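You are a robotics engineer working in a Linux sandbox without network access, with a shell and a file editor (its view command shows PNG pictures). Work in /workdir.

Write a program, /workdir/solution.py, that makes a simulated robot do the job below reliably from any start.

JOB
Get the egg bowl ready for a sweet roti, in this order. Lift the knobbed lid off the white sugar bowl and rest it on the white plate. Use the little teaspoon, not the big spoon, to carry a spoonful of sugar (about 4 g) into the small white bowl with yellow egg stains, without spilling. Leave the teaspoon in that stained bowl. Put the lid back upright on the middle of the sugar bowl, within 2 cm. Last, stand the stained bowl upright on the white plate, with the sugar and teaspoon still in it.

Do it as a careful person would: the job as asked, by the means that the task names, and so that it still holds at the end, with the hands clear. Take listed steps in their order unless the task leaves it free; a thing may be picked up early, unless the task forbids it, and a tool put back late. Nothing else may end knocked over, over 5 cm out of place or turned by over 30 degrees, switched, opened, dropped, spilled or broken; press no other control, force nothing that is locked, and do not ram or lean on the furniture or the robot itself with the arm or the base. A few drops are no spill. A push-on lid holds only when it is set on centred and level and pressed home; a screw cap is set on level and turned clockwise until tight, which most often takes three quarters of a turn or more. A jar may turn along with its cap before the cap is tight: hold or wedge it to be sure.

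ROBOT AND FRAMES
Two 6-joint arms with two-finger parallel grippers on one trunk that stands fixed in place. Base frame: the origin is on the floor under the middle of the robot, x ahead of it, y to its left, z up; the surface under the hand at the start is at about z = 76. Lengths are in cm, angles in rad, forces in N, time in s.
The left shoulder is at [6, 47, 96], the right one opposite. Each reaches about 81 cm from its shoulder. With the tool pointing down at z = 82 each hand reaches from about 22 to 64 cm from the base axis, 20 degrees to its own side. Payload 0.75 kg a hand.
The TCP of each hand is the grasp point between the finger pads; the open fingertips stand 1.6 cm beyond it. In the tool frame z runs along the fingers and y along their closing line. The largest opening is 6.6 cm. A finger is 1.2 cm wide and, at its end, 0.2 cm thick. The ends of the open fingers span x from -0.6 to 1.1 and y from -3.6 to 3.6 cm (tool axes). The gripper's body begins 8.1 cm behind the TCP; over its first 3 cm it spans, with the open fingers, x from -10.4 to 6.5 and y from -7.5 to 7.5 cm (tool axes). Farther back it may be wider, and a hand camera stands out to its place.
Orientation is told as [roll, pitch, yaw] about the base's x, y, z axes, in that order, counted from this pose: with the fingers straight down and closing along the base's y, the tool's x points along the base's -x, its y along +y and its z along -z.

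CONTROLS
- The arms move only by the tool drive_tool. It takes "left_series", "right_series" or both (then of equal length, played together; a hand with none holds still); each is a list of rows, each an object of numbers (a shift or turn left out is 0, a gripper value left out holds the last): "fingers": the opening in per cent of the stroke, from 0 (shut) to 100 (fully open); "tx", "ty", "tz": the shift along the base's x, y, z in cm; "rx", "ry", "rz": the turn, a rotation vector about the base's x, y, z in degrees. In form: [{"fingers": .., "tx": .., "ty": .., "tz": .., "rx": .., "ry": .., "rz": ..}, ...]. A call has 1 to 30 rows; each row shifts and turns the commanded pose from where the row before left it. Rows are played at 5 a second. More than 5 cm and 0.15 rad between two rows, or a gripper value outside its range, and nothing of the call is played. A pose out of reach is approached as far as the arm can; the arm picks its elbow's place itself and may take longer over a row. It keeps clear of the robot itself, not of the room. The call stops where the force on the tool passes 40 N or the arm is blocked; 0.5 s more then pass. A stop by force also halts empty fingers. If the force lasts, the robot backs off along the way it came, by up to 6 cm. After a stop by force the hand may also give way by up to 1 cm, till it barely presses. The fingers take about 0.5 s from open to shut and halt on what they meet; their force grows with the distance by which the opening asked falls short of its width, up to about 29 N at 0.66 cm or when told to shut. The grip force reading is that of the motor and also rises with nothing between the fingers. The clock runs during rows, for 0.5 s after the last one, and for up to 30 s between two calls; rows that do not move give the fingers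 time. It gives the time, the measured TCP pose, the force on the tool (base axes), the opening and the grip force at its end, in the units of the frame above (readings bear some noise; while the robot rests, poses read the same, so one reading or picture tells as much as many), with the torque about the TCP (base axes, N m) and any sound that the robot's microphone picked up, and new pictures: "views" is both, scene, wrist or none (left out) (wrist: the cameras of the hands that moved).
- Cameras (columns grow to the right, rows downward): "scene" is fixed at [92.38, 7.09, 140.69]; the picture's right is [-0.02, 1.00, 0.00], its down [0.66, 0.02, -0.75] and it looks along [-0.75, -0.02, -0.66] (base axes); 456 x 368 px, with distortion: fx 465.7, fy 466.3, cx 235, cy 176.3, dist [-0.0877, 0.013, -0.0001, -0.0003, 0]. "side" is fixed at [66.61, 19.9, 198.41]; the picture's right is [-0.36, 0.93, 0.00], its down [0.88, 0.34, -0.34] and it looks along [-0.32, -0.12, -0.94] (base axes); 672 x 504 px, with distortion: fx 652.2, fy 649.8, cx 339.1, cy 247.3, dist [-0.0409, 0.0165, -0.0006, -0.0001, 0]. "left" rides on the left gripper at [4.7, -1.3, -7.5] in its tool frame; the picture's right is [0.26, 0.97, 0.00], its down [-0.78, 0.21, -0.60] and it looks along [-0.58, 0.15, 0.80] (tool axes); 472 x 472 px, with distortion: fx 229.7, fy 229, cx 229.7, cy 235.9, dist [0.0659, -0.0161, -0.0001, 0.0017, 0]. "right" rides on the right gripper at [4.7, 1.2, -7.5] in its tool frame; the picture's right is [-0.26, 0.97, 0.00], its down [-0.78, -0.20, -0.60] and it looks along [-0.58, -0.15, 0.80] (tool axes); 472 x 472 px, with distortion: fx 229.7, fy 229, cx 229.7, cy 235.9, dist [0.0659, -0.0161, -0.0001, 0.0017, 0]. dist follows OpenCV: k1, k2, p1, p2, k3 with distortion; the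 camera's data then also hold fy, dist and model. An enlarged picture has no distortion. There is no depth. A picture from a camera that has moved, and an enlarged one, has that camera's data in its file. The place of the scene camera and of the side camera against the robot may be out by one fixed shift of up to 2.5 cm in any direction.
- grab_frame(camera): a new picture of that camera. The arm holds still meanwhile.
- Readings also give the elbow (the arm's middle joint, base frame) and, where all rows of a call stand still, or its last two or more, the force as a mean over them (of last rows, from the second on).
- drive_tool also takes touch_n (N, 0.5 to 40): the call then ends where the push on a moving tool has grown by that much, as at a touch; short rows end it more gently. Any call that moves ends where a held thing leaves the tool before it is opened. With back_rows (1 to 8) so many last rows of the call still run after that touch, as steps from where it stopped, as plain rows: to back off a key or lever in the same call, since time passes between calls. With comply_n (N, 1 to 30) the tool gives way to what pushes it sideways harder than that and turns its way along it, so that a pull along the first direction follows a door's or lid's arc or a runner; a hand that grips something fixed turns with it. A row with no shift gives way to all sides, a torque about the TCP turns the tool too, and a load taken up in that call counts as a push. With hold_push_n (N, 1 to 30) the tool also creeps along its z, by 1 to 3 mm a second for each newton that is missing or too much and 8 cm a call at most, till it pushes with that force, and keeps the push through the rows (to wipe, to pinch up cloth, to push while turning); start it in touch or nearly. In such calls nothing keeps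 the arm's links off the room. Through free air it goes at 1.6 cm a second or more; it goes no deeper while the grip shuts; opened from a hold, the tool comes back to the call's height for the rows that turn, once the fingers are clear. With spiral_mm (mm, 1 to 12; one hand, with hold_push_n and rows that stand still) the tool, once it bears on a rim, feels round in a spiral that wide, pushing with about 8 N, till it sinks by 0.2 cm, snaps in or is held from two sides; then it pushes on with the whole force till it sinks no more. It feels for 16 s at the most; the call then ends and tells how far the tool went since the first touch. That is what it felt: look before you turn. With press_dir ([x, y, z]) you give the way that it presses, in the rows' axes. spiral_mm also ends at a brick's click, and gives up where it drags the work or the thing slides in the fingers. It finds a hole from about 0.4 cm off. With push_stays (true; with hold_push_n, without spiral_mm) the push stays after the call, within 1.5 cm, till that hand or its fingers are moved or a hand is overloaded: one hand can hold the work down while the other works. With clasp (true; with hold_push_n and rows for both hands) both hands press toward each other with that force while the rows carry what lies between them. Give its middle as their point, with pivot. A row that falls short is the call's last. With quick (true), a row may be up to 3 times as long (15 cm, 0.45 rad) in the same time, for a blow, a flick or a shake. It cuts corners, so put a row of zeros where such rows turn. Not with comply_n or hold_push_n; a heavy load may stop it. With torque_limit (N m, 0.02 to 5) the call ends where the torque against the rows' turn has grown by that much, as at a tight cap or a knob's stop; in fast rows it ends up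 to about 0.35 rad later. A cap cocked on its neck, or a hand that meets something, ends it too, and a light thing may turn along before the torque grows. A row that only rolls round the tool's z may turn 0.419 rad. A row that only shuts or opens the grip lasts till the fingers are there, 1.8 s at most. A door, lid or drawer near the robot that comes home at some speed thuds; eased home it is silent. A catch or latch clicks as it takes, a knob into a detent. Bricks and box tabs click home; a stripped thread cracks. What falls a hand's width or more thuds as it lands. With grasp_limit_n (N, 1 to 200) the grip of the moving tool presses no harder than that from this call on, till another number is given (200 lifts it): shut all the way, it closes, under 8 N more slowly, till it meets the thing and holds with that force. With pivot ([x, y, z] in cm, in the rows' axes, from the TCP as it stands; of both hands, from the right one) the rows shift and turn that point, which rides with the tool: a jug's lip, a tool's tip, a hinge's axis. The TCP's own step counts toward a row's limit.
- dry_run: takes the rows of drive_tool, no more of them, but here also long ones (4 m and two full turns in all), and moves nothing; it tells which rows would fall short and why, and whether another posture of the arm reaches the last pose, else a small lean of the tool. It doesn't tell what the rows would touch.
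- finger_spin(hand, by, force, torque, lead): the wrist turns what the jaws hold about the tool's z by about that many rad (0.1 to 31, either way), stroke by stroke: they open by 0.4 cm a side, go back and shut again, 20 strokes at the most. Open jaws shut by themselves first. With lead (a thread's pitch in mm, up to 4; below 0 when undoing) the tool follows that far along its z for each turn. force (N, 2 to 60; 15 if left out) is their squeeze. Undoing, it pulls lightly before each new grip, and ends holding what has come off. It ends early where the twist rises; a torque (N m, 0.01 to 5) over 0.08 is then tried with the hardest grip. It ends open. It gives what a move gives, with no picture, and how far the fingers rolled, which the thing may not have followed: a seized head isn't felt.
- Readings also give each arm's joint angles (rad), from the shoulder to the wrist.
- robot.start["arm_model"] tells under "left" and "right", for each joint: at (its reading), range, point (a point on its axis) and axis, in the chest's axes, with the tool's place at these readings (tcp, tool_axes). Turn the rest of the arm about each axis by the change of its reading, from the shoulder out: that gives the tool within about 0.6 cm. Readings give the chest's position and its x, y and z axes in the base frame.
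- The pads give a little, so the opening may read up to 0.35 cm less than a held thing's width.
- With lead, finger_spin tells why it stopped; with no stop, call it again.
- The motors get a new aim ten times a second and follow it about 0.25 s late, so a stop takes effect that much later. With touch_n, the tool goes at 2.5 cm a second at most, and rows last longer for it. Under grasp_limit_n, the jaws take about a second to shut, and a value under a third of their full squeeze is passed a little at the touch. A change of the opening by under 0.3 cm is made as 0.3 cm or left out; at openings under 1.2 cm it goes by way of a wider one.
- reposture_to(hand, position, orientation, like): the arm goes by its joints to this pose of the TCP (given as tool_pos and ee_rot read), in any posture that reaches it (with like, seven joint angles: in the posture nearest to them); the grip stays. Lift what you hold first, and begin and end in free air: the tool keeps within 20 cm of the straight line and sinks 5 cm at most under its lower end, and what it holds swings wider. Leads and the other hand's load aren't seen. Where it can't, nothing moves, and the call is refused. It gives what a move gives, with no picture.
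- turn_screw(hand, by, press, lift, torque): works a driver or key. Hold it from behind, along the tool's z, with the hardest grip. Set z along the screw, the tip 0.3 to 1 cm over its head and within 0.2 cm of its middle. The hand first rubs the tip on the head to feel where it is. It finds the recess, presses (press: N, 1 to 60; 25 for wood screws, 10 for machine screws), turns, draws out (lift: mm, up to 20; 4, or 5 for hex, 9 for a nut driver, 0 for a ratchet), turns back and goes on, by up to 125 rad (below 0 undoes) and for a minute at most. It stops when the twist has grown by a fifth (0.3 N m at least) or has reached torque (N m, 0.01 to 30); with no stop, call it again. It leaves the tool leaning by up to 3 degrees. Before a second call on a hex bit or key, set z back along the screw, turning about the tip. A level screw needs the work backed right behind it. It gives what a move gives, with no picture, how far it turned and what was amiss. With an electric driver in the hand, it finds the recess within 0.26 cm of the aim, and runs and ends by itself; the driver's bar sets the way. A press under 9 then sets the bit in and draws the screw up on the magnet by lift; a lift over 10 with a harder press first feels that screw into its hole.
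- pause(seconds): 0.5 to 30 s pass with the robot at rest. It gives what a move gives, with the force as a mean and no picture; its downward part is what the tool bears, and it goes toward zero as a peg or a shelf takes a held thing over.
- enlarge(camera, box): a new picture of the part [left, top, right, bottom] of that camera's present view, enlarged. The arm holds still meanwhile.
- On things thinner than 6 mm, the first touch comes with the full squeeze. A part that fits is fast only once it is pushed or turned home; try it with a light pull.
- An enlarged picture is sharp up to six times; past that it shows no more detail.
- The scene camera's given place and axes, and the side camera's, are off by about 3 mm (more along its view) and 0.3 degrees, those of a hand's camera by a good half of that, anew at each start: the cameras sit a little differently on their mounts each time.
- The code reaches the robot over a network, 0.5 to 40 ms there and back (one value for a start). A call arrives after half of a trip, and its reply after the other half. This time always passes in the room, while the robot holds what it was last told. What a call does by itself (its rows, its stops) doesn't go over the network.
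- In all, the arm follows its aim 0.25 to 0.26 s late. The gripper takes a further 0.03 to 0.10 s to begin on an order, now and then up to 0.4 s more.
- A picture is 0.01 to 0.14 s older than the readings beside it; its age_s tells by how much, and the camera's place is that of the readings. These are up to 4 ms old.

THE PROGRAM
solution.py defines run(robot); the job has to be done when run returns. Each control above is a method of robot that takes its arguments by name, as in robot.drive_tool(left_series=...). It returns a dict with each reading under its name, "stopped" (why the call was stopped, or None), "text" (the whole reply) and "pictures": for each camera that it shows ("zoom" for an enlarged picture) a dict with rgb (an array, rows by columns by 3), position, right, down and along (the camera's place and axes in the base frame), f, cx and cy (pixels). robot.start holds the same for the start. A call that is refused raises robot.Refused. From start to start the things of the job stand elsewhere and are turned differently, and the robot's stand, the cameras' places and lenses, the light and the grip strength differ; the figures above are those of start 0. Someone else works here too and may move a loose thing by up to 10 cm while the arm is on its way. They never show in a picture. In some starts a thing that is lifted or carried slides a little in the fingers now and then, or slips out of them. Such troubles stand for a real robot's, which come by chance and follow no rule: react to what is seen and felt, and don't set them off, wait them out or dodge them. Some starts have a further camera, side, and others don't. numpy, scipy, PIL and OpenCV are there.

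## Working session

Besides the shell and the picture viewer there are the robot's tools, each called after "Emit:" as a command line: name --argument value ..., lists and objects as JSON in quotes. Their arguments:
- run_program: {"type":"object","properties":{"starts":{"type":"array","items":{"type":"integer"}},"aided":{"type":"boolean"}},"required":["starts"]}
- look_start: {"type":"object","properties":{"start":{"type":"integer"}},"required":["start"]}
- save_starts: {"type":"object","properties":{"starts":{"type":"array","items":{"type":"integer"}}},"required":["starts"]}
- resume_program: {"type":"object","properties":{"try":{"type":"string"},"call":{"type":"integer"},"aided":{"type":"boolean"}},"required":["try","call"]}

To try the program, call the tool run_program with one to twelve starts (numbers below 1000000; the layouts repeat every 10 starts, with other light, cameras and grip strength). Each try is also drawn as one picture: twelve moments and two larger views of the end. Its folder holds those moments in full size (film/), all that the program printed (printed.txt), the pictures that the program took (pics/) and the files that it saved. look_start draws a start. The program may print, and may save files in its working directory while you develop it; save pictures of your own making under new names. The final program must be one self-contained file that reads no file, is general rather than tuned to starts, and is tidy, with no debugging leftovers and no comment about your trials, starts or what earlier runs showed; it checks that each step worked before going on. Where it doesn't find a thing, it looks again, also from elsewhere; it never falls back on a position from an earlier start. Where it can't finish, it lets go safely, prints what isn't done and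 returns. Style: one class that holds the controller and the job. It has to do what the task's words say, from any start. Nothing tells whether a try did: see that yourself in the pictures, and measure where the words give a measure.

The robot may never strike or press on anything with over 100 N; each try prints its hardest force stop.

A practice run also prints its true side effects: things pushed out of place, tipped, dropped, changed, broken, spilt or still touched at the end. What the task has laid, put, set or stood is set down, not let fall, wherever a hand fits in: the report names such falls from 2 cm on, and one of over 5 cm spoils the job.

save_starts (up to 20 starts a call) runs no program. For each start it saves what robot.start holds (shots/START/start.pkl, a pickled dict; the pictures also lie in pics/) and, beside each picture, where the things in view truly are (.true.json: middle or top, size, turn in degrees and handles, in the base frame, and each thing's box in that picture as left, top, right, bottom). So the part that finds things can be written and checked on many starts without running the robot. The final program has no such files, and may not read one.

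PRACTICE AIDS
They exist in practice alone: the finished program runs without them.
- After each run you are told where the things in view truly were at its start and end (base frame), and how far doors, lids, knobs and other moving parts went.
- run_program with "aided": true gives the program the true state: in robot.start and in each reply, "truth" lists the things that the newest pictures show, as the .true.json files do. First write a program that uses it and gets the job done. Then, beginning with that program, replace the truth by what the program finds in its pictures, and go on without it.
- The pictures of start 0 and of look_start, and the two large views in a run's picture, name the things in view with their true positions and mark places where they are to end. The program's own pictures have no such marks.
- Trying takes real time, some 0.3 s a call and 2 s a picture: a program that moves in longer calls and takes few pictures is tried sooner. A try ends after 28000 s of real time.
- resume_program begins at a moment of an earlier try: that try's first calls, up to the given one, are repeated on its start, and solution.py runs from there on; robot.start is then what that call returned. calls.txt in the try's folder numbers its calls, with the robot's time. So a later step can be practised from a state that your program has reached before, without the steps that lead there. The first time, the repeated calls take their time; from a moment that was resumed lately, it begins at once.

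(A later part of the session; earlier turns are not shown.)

```bash
cd /workdir && ls && wc -l core.py dev.py
```

```text
__pycache__
an1.py
an2.py
cfg.json
clr.py
collect.py
core.py
core_v1.py
core_v2.py
core_v3.py
core_v4.py
dev.py
ed.py
fing.py
fitf.py
fith.py
fitm.py
fitp.py
fitq.py
hand.pkl
k.sh
lag2.py
lag3.py
lagfit.py
ld.py
ld2.py
ld3.py
lg.sh
lib.py
lm.sh
mc.py
mc1.txt
mc2.txt
models.py
mont.py
off.py
pics
rp.py
rs.py
runs
sc.py
scr.py
shots
sol_dev.py
solution.py
sp.sh
spoonviews.pkl
start0
sumry.sh
t1.py
t10.py
t2.py
t3.py
t4.py
t5.py
t6.py
t7.py
t8.py
t9.py
tab.py
trial.py
views.pkl
vis.py
 1649 core.py
   86 dev.py
 1735 total
```

```bash
cd /workdir && sed -n 1,520p core.py
```

```text
"""Sugar for a sweet roti: lid to the plate, a spoonful into the egg bowl, lid back, bowl to the plate.

Lengths are in cm, angles in rad, poses are 4 x 4 matrices in the base frame.
"""
from contextlib import suppress
from functools import partial
from itertools import chain, islice, product
from types import SimpleNamespace

import cv2
import numpy as np
from scipy.spatial import cKDTree
from scipy.spatial.transform import Rotation

TABLE = 76.0
HANDS = ("left", "right")
JOINTS = [0, 1, 3, 4, 5, 6]
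MIRROR = {"right": np.ones(6), "left": np.array([-1.0, 1, 1, -1, 1, -1])}
DOWN = np.diag([-1.0, 1, -1, 1])

# Cross-sections (radius, height) of the round things; the lid's is drawn as it sits on the pot.
PROFILES = {
    "pot": [(0, 0), (2.5, 0), (2.7, .21), (3.42, .93), (4.22, 2.15), (4.5, 3.13), (4.33, 4.44), (3.8, 5.7),
            (3.76, 6), (3.9, 6.3), (3.9, 6.58), (3.52, 6.58), (3.49, 6.1), (3.42, 5.6), (4, 4.4), (4.2, 3.2),
            (3.9, 2), (3, 1), (2, .6), (0, .6)],
    "lid": [(0, 6.3), (2.9, 6.3), (3, 5.8), (3.2, 5.8), (3.2, 6.5), (3.81, 6.54), (3.91, 6.72), (3.77, 6.79),
            (2.5, 7.35), (1, 7.7), (.56, 7.86), (.51, 8.16), (.83, 8.45), (1, 8.77), (.82, 9.34), (.31, 9.4),
            (0, 9.4)],
    "bowl": [(0, 0), (2.62, 0), (2.8, .31), (3.71, 1.2), (4.82, 2.66), (5.61, 4.48), (6.09, 5.93), (5.99, 6.1),
             (5.8, 6.1), (5.62, 5.76), (5.14, 4.42), (4.4, 2.7), (3.3, 1.4), (2.3, .9), (0, .9)],
    "plate": [(0, 0), (4.6, 0), (4.8, .2), (6, 1.1), (8.2, 1.7), (8.5, 1.99), (8.4, 2), (8, 1.97), (5.98, 1.54),
              (5.37, 1.18), (4.67, .66), (4, .6), (0, .6)],
}
# The teaspoon as it lies on the table, from the handle's end to the tip: (along, half width, height).
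SPOON = np.array([(-7, 0, .22), (-6.92, .25, .2), (-6.7, .41, .15), (-6.2, .47, .1), (-5, .45, .13),
                  (-4, .41, .24), (-3, .37, .42), (-2, .33, .63), (-.5, .27, .95), (1, .2, 1.2), (1.8, .19, 1.27),
                  (2.35, .3, 1.1), (2.6, .7, .98), (3.1, 1.12, .9), (3.8, 1.38, .86), (4.5, 1.42, .86),
                  (5.3, 1.3, .9), (6, 1.05, .96), (6.6, .62, 1.03), (6.88, .25, 1.08), (6.95, 0, 1.1)])

SPOON_SPINE = np.array([(u, 0, np.interp(u, SPOON[:, 0], SPOON[:, 2])) for u in np.linspace(-6.6, 2, 12)])
SPOON_HOLLOW = np.array([(u, side * v, .8) for u, v in ((3.3, .6), (4.4, .9), (5.5, .7), (6.4, .2)) for side in (-1, 0, 1)])
SPOON_SIDES = [SPOON[[2, 5, 6, 8, 9, 13, 15, 17]] * [1, side, .7] + [0, side, 0] for side in (-1, 1)]
SPOON_BEYOND = np.array([(-9, 0, .2), (-8, 0, .2), (8, 0, 1), (9, 0, 1)])
# How the spoon leans in a vessel: (its tip beyond the vessel's axis, the tip's height, pitch in degrees).
LEANS = {"bowl": (1.4, 1.3, 38), "pot": (2.2, 2.5, 39)}
SPOON_TIP = np.array([7, 0, 1.1])
BIG_SPOON = np.diag([1.21, 1.31, 1, 1])
LABELS = {"pot": "sugar bowl", "lid": "lid", "bowl": "egg bowl", "plate": "plate", "spoon": "teaspoon"}
# The height of each thing's underside in its own frame, and of the seat that a support offers it.
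FOOT = {"pot": 0, "lid": 5.8, "bowl": 0, "plate": 0, "spoon": 0}
SEAT = {"pot": 5.8, "plate": .6, None: 0}
OPENING = {"lid": 4.0, "bowl": 3.0, "spoon": 2.0}
HOVER = {"lid": 2.5, "bowl": 2.5, "spoon": 1.2}
WIDTHS = {"lid": (.7, 2.4), "bowl": (.05, 1.2), "spoon": (.2, 1.1)}
# The share of its outline that has to lie on edges for a thing to count as seen in place, and as found anew.
SURE = {"pot": .45, "lid": .45, "bowl": .5, "plate": .5, "spoon": .4}
FOUND = {"pot": .52, "lid": .55, "bowl": .6, "plate": .62, "spoon": .45}
WORK_MIDDLE = np.array([42, 3, TABLE])
WORK_TILES = [np.array([x, y, TABLE]) for x in (35, 54) for y in (0, -20, 20)]

# The spoon's way through the sugar: (its tip beyond the pot's axis, the tip's height, pitch in degrees).
SCOOP_HOVER = (1.5, 8.5, 35)
SCOOP_STEEP = np.array([(1.6, 6, 45), (.4, 3.6, 55.5), (.75, 1.45, 56), (2.15, 1.35, 48.5)])
SCOOP_FLAT = np.array([(1.9, 6, 36), (2, 3.6, 42), (2.3, 2.2, 44), (2.8, 1.7, 43.5)])
SCOOP_OUT = [(3, 2.05, 41), (3.2, 3, 34), (3.1, 4, 27), (2.7, 5, 21), (2.3, 6.3, 10), (2.3, 7.5, 0), (2.3, 9, -3)]

# Boxes in the tool frame: x from and to, half width (for the fingers, beyond the opening), z from and to.
BODY_BOXES = ((-3, 3.2, 7.5, -11.1, -8.1), (3, 6.5, 2.6, -11.1, -6.8), (-11, -3, 3, -16, -8.1), (-3.5, 4, 4, -22, -11))
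FINGER_BOXES = ((-3.2, 3.4, 3.2, -8.1, -4), (-2.4, 2.8, 2.4, -4, -2.5), (-1.7, 2.1, 1.8, -2.5, -1),
                (-1.1, 1.5, 1.2, -1, .4), (-.6, 1.1, .7, .4, 1.6))
# The same for the upper arm and the forearm, each in the frame at its far end.
LINK_BOXES = ((-9, 5, 5, -30, 4), (-4, 4, 4, -30, 4))
DECK_EDGE = np.array([(18.5, y, z) for y in range(-58, 59, 2) for z in (78, 81, 84.5)])

# Six entries of the estimated state for each of these.
SLOTS = {name: slice(6 * i, 6 * i + 6) for i, name in enumerate(
    ("left", "right", "left play", "right play", "scene", "side", "pot", "lid", "bowl", "plate", "spoon"))}
JOINT_OFFSET = np.radians([.8, 1.3, 1.8, 3, 3, 3])
SLIDE = np.array([.15, .02, .15, .01, .05, .01])
LYING = np.array([.35, .15, 0, 0, 0, .025])
LEANING = np.array([.3, .2, .15, .08, .03, .04])
NUDGE = np.array([.04, .04, .012, 0, 0, 0])
JOINT_PLAY = np.radians([.1, .12, .2, .5, .4, .4])
FIXED_CAMERA = np.array([1.5, 1.5, 1.8, .005, .005, .005])

# A joint rests this far behind its command, whichever way it went, and sags by so much besides.
JOINT_LAG = np.array([3, 4.5, 8.5, 2.5, 5.5, 2.5]) / 1000
JOINT_SAG = np.array([0, -2, 7.5, 0, 2, 0]) / 1000
BIAS_LIMIT = np.array([4, 20, 16, 3, 16, 3]) / 1000


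class Setback(Exception):
    """A step has not gone as it should; it may be tried again."""


def shift(x=0.0, y=0.0, z=0.0):
    pose = np.eye(4)
    pose[:3, 3] = x, y, z
    return pose


def turn(x=0.0, y=0.0, z=0.0):
    pose = np.eye(4)
    pose[:3, :3] = cv2.Rodrigues(np.array([x, y, z], float))[0]
    return pose


def nudge(vector):
    return shift(*vector[:3]) @ turn(*vector[3:])


def inverse(pose):
    return np.linalg.inv(pose)


def apply(pose, points):
    return np.asarray(points, float) @ pose[:3, :3].T + pose[:3, 3]


def rotation_between(a, b):
    """The rotation vector, in base axes, that turns pose a into pose b."""
    return Rotation.from_matrix(b[:3, :3] @ a[:3, :3].T).as_rotvec()


def blend(a, b, part):
    pose = turn(*(part * rotation_between(a, b))) @ a
    pose[:3, 3] = a[:3, 3] + part * (b[:3, 3] - a[:3, 3])
    return pose


def wrap(angle):
    return (angle + np.pi) % (2 * np.pi) - np.pi


def bearing(vector):
    return float(np.arctan2(vector[1], vector[0]))


def unit(vectors):
    return vectors / (np.linalg.norm(vectors, axis=-1, keepdims=True) + 1e-12)


def tool_pose(point, heading, tilt, spin=0.0):
    """Fingers down, leaning by tilt so that they point toward heading, then spun about their own axis."""
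    return shift(*point) @ turn(z=heading) @ turn(y=-tilt) @ turn(z=spin) @ DOWN


def rounded(profile):
    points = np.array(profile, float)
    for _ in range(2):
        cut = np.stack([.75 * points[:-1] + .25 * points[1:], .25 * points[:-1] + .75 * points[1:]], 1)
        points = np.vstack([points[:1], cut.reshape(-1, 2), points[-1:]])
    return points


def round_shape(profile):
    points = rounded(profile)
    along = unit(np.gradient(points, axis=0))
    solid = np.zeros((300, 300), np.uint8)
    cv2.fillPoly(solid, [np.round((points * 25 + [0, 10]) * 16).astype(np.int32)], 1, shift=4)
    return SimpleNamespace(section=np.c_[points, along[:, 1], -along[:, 0]],
                           solid=cv2.erode(solid, np.ones((3, 3), np.uint8)) > 0)


def inside(shape, points):
    radius = np.minimum(np.hypot(points[..., 0], points[..., 1]) * 25 + .5, 299).astype(int)
    return shape.solid[np.clip(points[..., 2] * 25 + 10.5, 0, 299).astype(int), radius]


def round_outline(shape, eye):
    """Points and normals of a round thing where its surface turns away from the eye."""
    angles = np.linspace(0, 2 * np.pi, 73)
    section = shape.section
    facing = (section[:, 2:3] * (np.hypot(*eye[:2]) * np.cos(angles) - section[:, :1])
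              + section[:, 3:] * (eye[2] - section[:, 1:2]))
    i, j = np.nonzero(facing[:-1, :-1] * facing[1:, :-1] < 0)
    part = (facing[i, j] / (facing[i, j] - facing[i + 1, j]))[:, None]
    k, m = np.nonzero(facing[:, :-1] * facing[:, 1:] < 0)
    cut = np.vstack([section[i] * (1 - part) + section[i + 1] * part, section[k]])
    angle = bearing(eye) + np.r_[angles[j], angles[m] + angles[1] * facing[k, m] / (facing[k, m] - facing[k, m + 1])]
    out = np.c_[np.cos(angle), np.sin(angle)]
    points, normals = np.c_[out * cut[:, :1], cut[:, 1]], np.c_[out * cut[:, 2:3], cut[:, 3]]
    keep = np.unique(np.round(points / .3), axis=0, return_index=True)[1]
    return points[keep], normals[keep]


def spoon_outline(eye):
    """Points and normals of the spoon's edge, and of its bowl's underside where that turns away from the eye."""
    loop = np.vstack([SPOON, SPOON[-2::-1] * [1, -1, 1]])
    way = np.r_[0, np.cumsum(np.linalg.norm(np.diff(loop, axis=0), axis=1))]
    edge = np.stack([np.interp(np.arange(0, way[-1], .22), way, column) for column in loop.T], 1)
    along = np.roll(edge, -1, 0) - np.roll(edge, 1, 0)
    across = unit(np.cross(along, edge - eye))
    middle, size = np.array([4.62, 0, .92]), np.array([2.25, 1.38, .8])
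    ray = unit((eye - middle) / size)
    level = unit(np.cross(ray, [0, 0, 1]))
    angles = np.linspace(0, 2 * np.pi, 44, endpoint=False)[:, None]
    ring = np.cos(angles) * level + np.sin(angles) * np.cross(ray, level)
    ring = ring[ring[:, 2] < -.45]
    return np.vstack([edge, middle + ring * size]), np.vstack([across, unit(ring / size)])


def surface(profile):
    """Points all over a round thing, about a centimetre apart at most."""
    section = rounded(profile)
    way = np.r_[0, np.cumsum(np.linalg.norm(np.diff(section, axis=0), axis=1))]
    radius, height = (np.interp(np.arange(0, way[-1], .5), way, column) for column in section.T)
    angles = np.linspace(0, 2 * np.pi, 48, endpoint=False)[:, None]
    return np.stack(np.broadcast_arrays(radius * np.cos(angles), radius * np.sin(angles), height), -1).reshape(-1, 3)


def upright(pose):
    return shift(*pose[:3, 3]) @ turn(z=bearing(pose[:, 0]))


def corners(box):
    """The lowest and the highest corner of a box given as x from and to, half width, z from and to."""
    return np.array([(box[0], -box[2], box[3]), (box[1], box[2], box[4])], float)


def finger_boxes(opening):
    return [(x0, x1, opening / 2 + y, z0, z1) for x0, x1, y, z0, z1 in FINGER_BOXES]


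def spoon_pose(centre, heading, ahead, height, pitch, roll=0.0):
    """The spoon with its tip so far ahead of a vessel's axis and so high; pitch and roll in degrees."""
    return (shift(*centre) @ turn(z=heading) @ shift(ahead, 0, height) @ turn(y=np.radians(pitch))
            @ turn(x=np.radians(roll)) @ shift(*-SPOON_TIP))


def between(points, step):
    """Points along a chain of straight lines, about a step apart."""
    points = np.array(points, float)
    parts = [np.linspace(a, b, int(np.abs(b - a).max() / step) + 2)[1:] for a, b in zip(points, points[1:])]
    return np.vstack([points[:1], *parts])


def project(view, points):
    """Pixels of points given in the camera's frame."""
    flat = points[..., :2] / np.maximum(points[..., 2:], .3)
    square = np.minimum((flat * flat).sum(-1, keepdims=True), 2.6)
    k1, k2, p1, p2 = view.dist[:4]
    gain = 1 + square * (k1 + square * k2) + 2 * p1 * flat[..., 1:] + 2 * p2 * flat[..., :1]
    return (flat * gain + square * [p2, p1]) * view.focal + view.centre


def sample(image, pixels):
    """Values of an image at pixels of any shape; zero outside it."""
    flat = np.asarray(pixels, np.float32).reshape(-1, 2)
    grid = np.vstack([flat, np.zeros((1024 - len(flat) % 1024, 2), np.float32)]).reshape(-1, 1024, 2)
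    values = cv2.remap(image, grid, None, cv2.INTER_LINEAR)
    return values.reshape((-1,) + image.shape[2:])[:len(flat)].reshape(pixels.shape[:-1] + image.shape[2:])


def edge_field(image, blur):
    """Edge directions as doubled angles, of about unit length on a clean edge whatever its contrast."""
    smooth = cv2.GaussianBlur(image, (0, 0), blur)
    gx, gy = cv2.Sobel(smooth, -1, 1, 0) / 8, cv2.Sobel(smooth, -1, 0, 1) / 8
    xx, yy, xy = (gx * gx).mean(2), (gy * gy).mean(2), (gx * gy).mean(2)
    power = xx + yy
    scale = .7 * power + np.minimum(cv2.GaussianBlur(power, (0, 0), 2.5 * blur), 2 * power) + 1 / blur ** 2
    return np.dstack([(xx - yy) / scale, 2 * xy / scale])


def doubled(normals):
    return np.stack([normals[..., 0] ** 2 - normals[..., 1] ** 2, 2 * normals[..., 0] * normals[..., 1]], -1)


class SweetRoti:
    """The controller of both arms, the estimate of where things are, and the job."""

    def __init__(self, robot):
        self.robot = robot
        self.now = robot.start
        self.arms = {hand: self.measure_arm(hand) for hand in HANDS}
        self.shapes = {name: round_shape(profile) for name, profile in PROFILES.items()}
        self.surfaces = {name: surface(profile) for name, profile in PROFILES.items()}
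        self.surfaces["spoon"] = spoon_outline(np.array([0, 60, 20]))[0]
        self.things = {}
        self.just_seen = set()
        self.table_points = []
        self.grips = {}
        self.sugar = "pot"
        self.mean = np.zeros(6 * len(SLOTS))
        self.cov = np.eye(len(self.mean)) * 1e-8
        for hand in HANDS:
            self.forget(hand, JOINT_OFFSET)
            self.forget(hand + " play", JOINT_PLAY)
        for camera in ("scene", "side"):
            self.forget(camera, FIXED_CAMERA)
        self.fixed = [self.view(camera, picture) for camera, picture in robot.start["pictures"].items()
                      if camera in ("scene", "side")]

    # ------------------------------------------------------------------ kinematics

    def measure_arm(self, hand):
        model = self.now["arm_model"][hand]
        shoulder, elbow, wrist = np.array(model["point"])[[1, 3, 5]]
        upper = elbow - shoulder
        return SimpleNamespace(
            shoulder=shoulder + self.now["chest position"], limits=np.array(model["range"])[JOINTS],
            upper=np.linalg.norm(upper), fore=np.linalg.norm(wrist - elbow),
            hand=np.linalg.norm(model["tcp"] - wrist),
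            crook=np.arctan2(upper[:2] @ [model["axis"][1][1], -model["axis"][1][0]], upper[2]) - model["at"][1],
            command=None, bias=np.zeros(6), seen_at=None, sighted=False)

    def links(self, hand, joints):
        """The frames at the far ends of the upper arm, the forearm and the hand."""
        arm, q = self.arms[hand], joints * MIRROR[hand]
        elbow = shift(*arm.shoulder) @ turn(z=q[0]) @ turn(y=q[1] + arm.crook) @ shift(z=arm.upper)
        wrist = elbow @ turn(y=q[2] - arm.crook) @ shift(z=arm.fore)
        return elbow, wrist, wrist @ turn(z=q[3]) @ turn(y=q[4]) @ turn(z=q[5]) @ shift(z=arm.hand)

    def forward(self, hand, joints):
        return self.links(hand, joints)[2]

    def solve(self, hand, pose, near=None):
        """Joint angles for a pose, elbow up; None where the arm is too short.

        Near a straight wrist the fingers' direction gives a little, so that the forearm need not whirl.
        """
        arm, pointing = self.arms[hand], pose[:3, 2]
        for _ in range(2):
            wrist = pose[:3, 3] - arm.hand * pointing - arm.shoulder
            span = np.linalg.norm(wrist)
            if not 12 < span < arm.upper + arm.fore:
                return None
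            bend = np.arccos((span ** 2 - arm.upper ** 2 - arm.fore ** 2) / (2 * arm.upper * arm.fore))
            lean = (np.arctan2(np.hypot(*wrist[:2]), wrist[2])
                    - np.arctan2(arm.fore * np.sin(bend), arm.upper + arm.fore * np.cos(bend)))
            forearm = turn(z=bearing(wrist)) @ turn(y=lean + bend)
            a, b, c = (forearm.T @ pose)[:3, 2]
            roll = .5 * np.arctan2(2 * a * b, a * a - b * b + 6e-4)
            if near is not None and abs(roll - near[3] * MIRROR[hand][3]) > 2:
                roll -= np.pi * np.sign(roll - near[3] * MIRROR[hand][3])
            pitch = np.arctan2(a * np.cos(roll) + b * np.sin(roll), c)
            palm = forearm @ turn(z=roll) @ turn(y=pitch)
            pointing = palm[:3, 2]
        spin = bearing((palm.T @ pose)[:, 0])
        return np.array([bearing(wrist), lean - arm.crook, bend + arm.crook, roll, pitch, spin]) * MIRROR[hand]

    def offsets(self, hand, state=None):
        state = self.mean if state is None else state
        return state[SLOTS[hand]] + state[SLOTS[hand + " play"]]

    def room(self, hand, joints):
        """How far true joint angles are from the joints' stops and from a stretched arm."""
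        if joints is None:
            return -1.0
        arm, read = self.arms[hand], joints - self.offsets(hand)
        return min((read - arm.limits[:, 0]).min(), (arm.limits[:, 1] - read).min(),
                   min(joints[2], read[2]) - arm.crook - .25)

    def read_joints(self, hand, reading=None):
        return np.array((reading or self.now)[hand + "_joint angles"])[JOINTS]

    def read_pose(self, hand, reading=None):
        reading = reading or self.now
        roll, pitch, yaw = reading[hand + "_ee_rot"]
        return shift(*reading[hand + "_tool_pos"]) @ turn(z=yaw) @ turn(y=pitch) @ turn(x=roll) @ DOWN

    def joints(self, hand):
        return self.read_joints(hand) + self.offsets(hand)

    def tool(self, hand, reading=None, state=None):
        """Where the hand truly is."""
        return self.forward(hand, self.read_joints(hand, reading) + self.offsets(hand, state))

    def heading(self, hand, point):
        return bearing(point - self.arms[hand].shoulder)

    def outward(self, hand, point, tilt, spin=0.0):
        """The pose at a point with the fingers leaning away from the shoulder."""
        return tool_pose(point, self.heading(hand, point), tilt, spin)

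    def aim(self, hand, local, target, tilt, spin=0.0):
        """The outward pose that brings a point of the tool frame to a target."""
        point = np.array(target, float)
        for _ in range(6):
            point = point + target - apply(self.outward(hand, point, tilt, spin), local)
        return self.outward(hand, point, tilt, spin)

    def joint_path(self, hand, poses, near=None):
        """Joint angles for poses that follow each other closely; None if the arm cannot pass through them."""
        keys = []
        for pose in poses:
            near = self.solve(hand, pose, near)
            if self.room(hand, near) < 0 or (keys and np.abs(near - keys[-1]).max() > 1.5):
                return None
            keys.append(near)
        return keys

    # ------------------------------------------------------------------ motion

    def command_for(self, hand, joints, way):
        """The command under which the joints come to rest at these readings, having gone the given way."""
        arm, fore = self.arms[hand], joints[1] + joints[2]
        load = np.sin([joints[1] + arm.crook, fore, fore + joints[4] * np.cos(joints[3])]) @ [.45, .4, .15]
        shoulder = load * np.eye(6)[1]
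        command = joints - JOINT_SAG - .038 * shoulder - arm.bias + way * (JOINT_LAG + .023 * np.abs(shoulder))
        return np.clip(command, *(arm.limits + [.01, -.01]).T)

    def anchor(self, hand):
        """Give the arm an absolute command where it stands, so that relative rows can be counted from it."""
        arm = self.arms[hand]
        arm.command = self.command_for(hand, self.read_joints(hand), 0)
        pose = self.forward(hand, arm.command)
        with suppress(self.robot.Refused):
            self.now = self.robot.reposture_to(
                hand=hand, position=pose[:3, 3].tolist(), like=np.insert(arm.command, 2, 0).tolist(),
                orientation=Rotation.from_matrix((pose @ DOWN)[:3, :3]).as_euler("xyz").tolist())

    def play(self, hand, commands):
        """Send joint commands as rows."""
        arm = self.arms[hand]
        rows, before = [], self.forward(hand, arm.command)
        for command in commands:
            pose = self.forward(hand, command)
            step = np.r_[pose[:3, 3] - before[:3, 3], np.degrees(rotation_between(before, pose))]
            parts = int(np.ceil(max(np.linalg.norm(step[:3]) / 4.8, np.linalg.norm(step[3:]) / 8.3, 1)))
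            rows += [dict(zip(("tx", "ty", "tz", "rx", "ry", "rz"), (step / parts).tolist())) for _ in range(parts)]
            before = pose
        arm.command = commands[-1]
        while self.just_seen:
            self.unsettle(self.just_seen.pop())
        for first in range(0, len(rows), 30):
            self.now = self.robot.drive_tool(**{hand + "_series": rows[first:first + 30]})
            if self.now["stopped"]:
                arm.command = None
                raise Setback("the %s arm was stopped: %s" % (hand, self.now["stopped"]))

    def follow(self, hand, keys, speed):
        """Go through true joint angles at up to `speed` cm a row, easing in and out and leading each joint's lag."""
        if self.arms[hand].command is None:
            self.anchor(hand)
        keys = np.vstack([self.read_joints(hand), np.array(keys) - self.offsets(hand)])
        length = np.r_[0, np.cumsum(np.linalg.norm(np.diff(keys, axis=0) * [55, 45, 30, 15, 18, 12], axis=1) + 1e-6)]
        count = int(np.ceil(1.5 * length[-1] / speed)) + 1
        calls = int(np.ceil(count / 28))
        part = np.arange(1, count // calls + 1) / (count // calls)
        for call in range(calls):
            along = length[-1] * (call + part * part * (3 - 2 * part)) / calls
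            path = np.stack([np.interp(along, length, column) for column in keys.T], 1)
            commands, resting, way = [], self.read_joints(hand), np.zeros(6)
            for point, ahead in zip(path, np.vstack([path[1:], path[-1]])):
                moves = np.abs(ahead - resting) > .0015
                way = np.where(moves, np.sign(ahead - resting), way)
                resting = np.where(moves, ahead, resting)
                commands.append(self.command_for(hand, point, way))
            self.play(hand, commands)

    def go(self, hand, keys, speed=3.0, within=2.0, free=True):
        """Follow joint angles. In free air the miss teaches the arm's bias, and is trimmed to `within` cm."""
        arm, goal = self.arms[hand], keys[-1]
        self.follow(hand, keys, speed)
        for trim in range(5 if free else 0):
            a, b = self.tool(hand), self.forward(hand, goal)
            miss = max(np.linalg.norm(a[:3, 3] - b[:3, 3]), 8 * np.linalg.norm(rotation_between(a, b)))
            if miss > 2:
                arm.command = None
                if trim:
                    raise Setback("the %s arm does not get where it should" % hand)
            else:
                lesson = (.4 if trim else .2) * np.clip(self.joints(hand) - goal, -.012, .012)
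                arm.bias = np.clip(arm.bias + lesson, -BIAS_LIMIT, BIAS_LIMIT)
            if miss < within or trim == 4:
                return
            self.follow(hand, [goal], .5)

    def grip(self, hand, opening, rows=3):
        self.now = self.robot.drive_tool(**{hand + "_series": [{"fingers": min(100 * opening / 6.6, 100)}] * rows})
        if self.now["stopped"]:
            self.arms[hand].command = None
        return self.now[hand + "_gripper_width"]

    # ------------------------------------------------------------------ estimate

    def forget(self, name, spread):
        slot = SLOTS[name]
        self.mean[slot] = 0
        self.cov[slot, :] = self.cov[:, slot] = 0
        self.cov[slot, slot] = np.diag(np.square(spread) + 1e-8)

    def put(self, name, pose, spread, holder=None):
        """Believe a thing to be at a pose, give or take `spread` in its own axes, riding with its holder."""
        local = inverse(self.frame(holder)) @ pose
        self.things[name] = SimpleNamespace(holder=holder, pose=local)
        self.forget(name, spread)

    def loosen(self, name, spread, about=None):
        """Allow for a thing having moved by `spread`, given in the axes of the pose `about`."""
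        local = np.eye(4) if about is None else inverse(self.frame(name)) @ about
        axes = local[:3, :3]
        ways = np.block([[axes, np.cross(local[:3, 3], axes.T).T], [np.zeros((3, 3)), axes]]) * spread
        self.cov[SLOTS[name], SLOTS[name]] += ways @ ways.T

    def frame(self, name, reading=None, state=None):
        """The pose of a hand or a thing."""
        state = self.mean if state is None else state
        if name is None:
            return np.eye(4)
        if name in HANDS:
            return self.tool(name, reading, state)
        thing = self.things[name]
        return self.frame(thing.holder, reading, state) @ thing.pose @ nudge(state[SLOTS[name]])

    def where(self, name, point=(0, 0, 0)):
        return apply(self.frame(name), point)

    def foot(self, name):
        return self.where(name, (0, 0, FOOT[name]))

    def slots(self, name):
        """The entries of the state that the pose of a camera, hand or thing depends on."""
        if name is None:
            return set()
        own = set(range(SLOTS[name].start, SLOTS[name].stop))
        if name in HANDS:
            return own | self.slots(name + " play")
        return own | (self.slots(self.things[name].holder) if name in self.things else set())
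```

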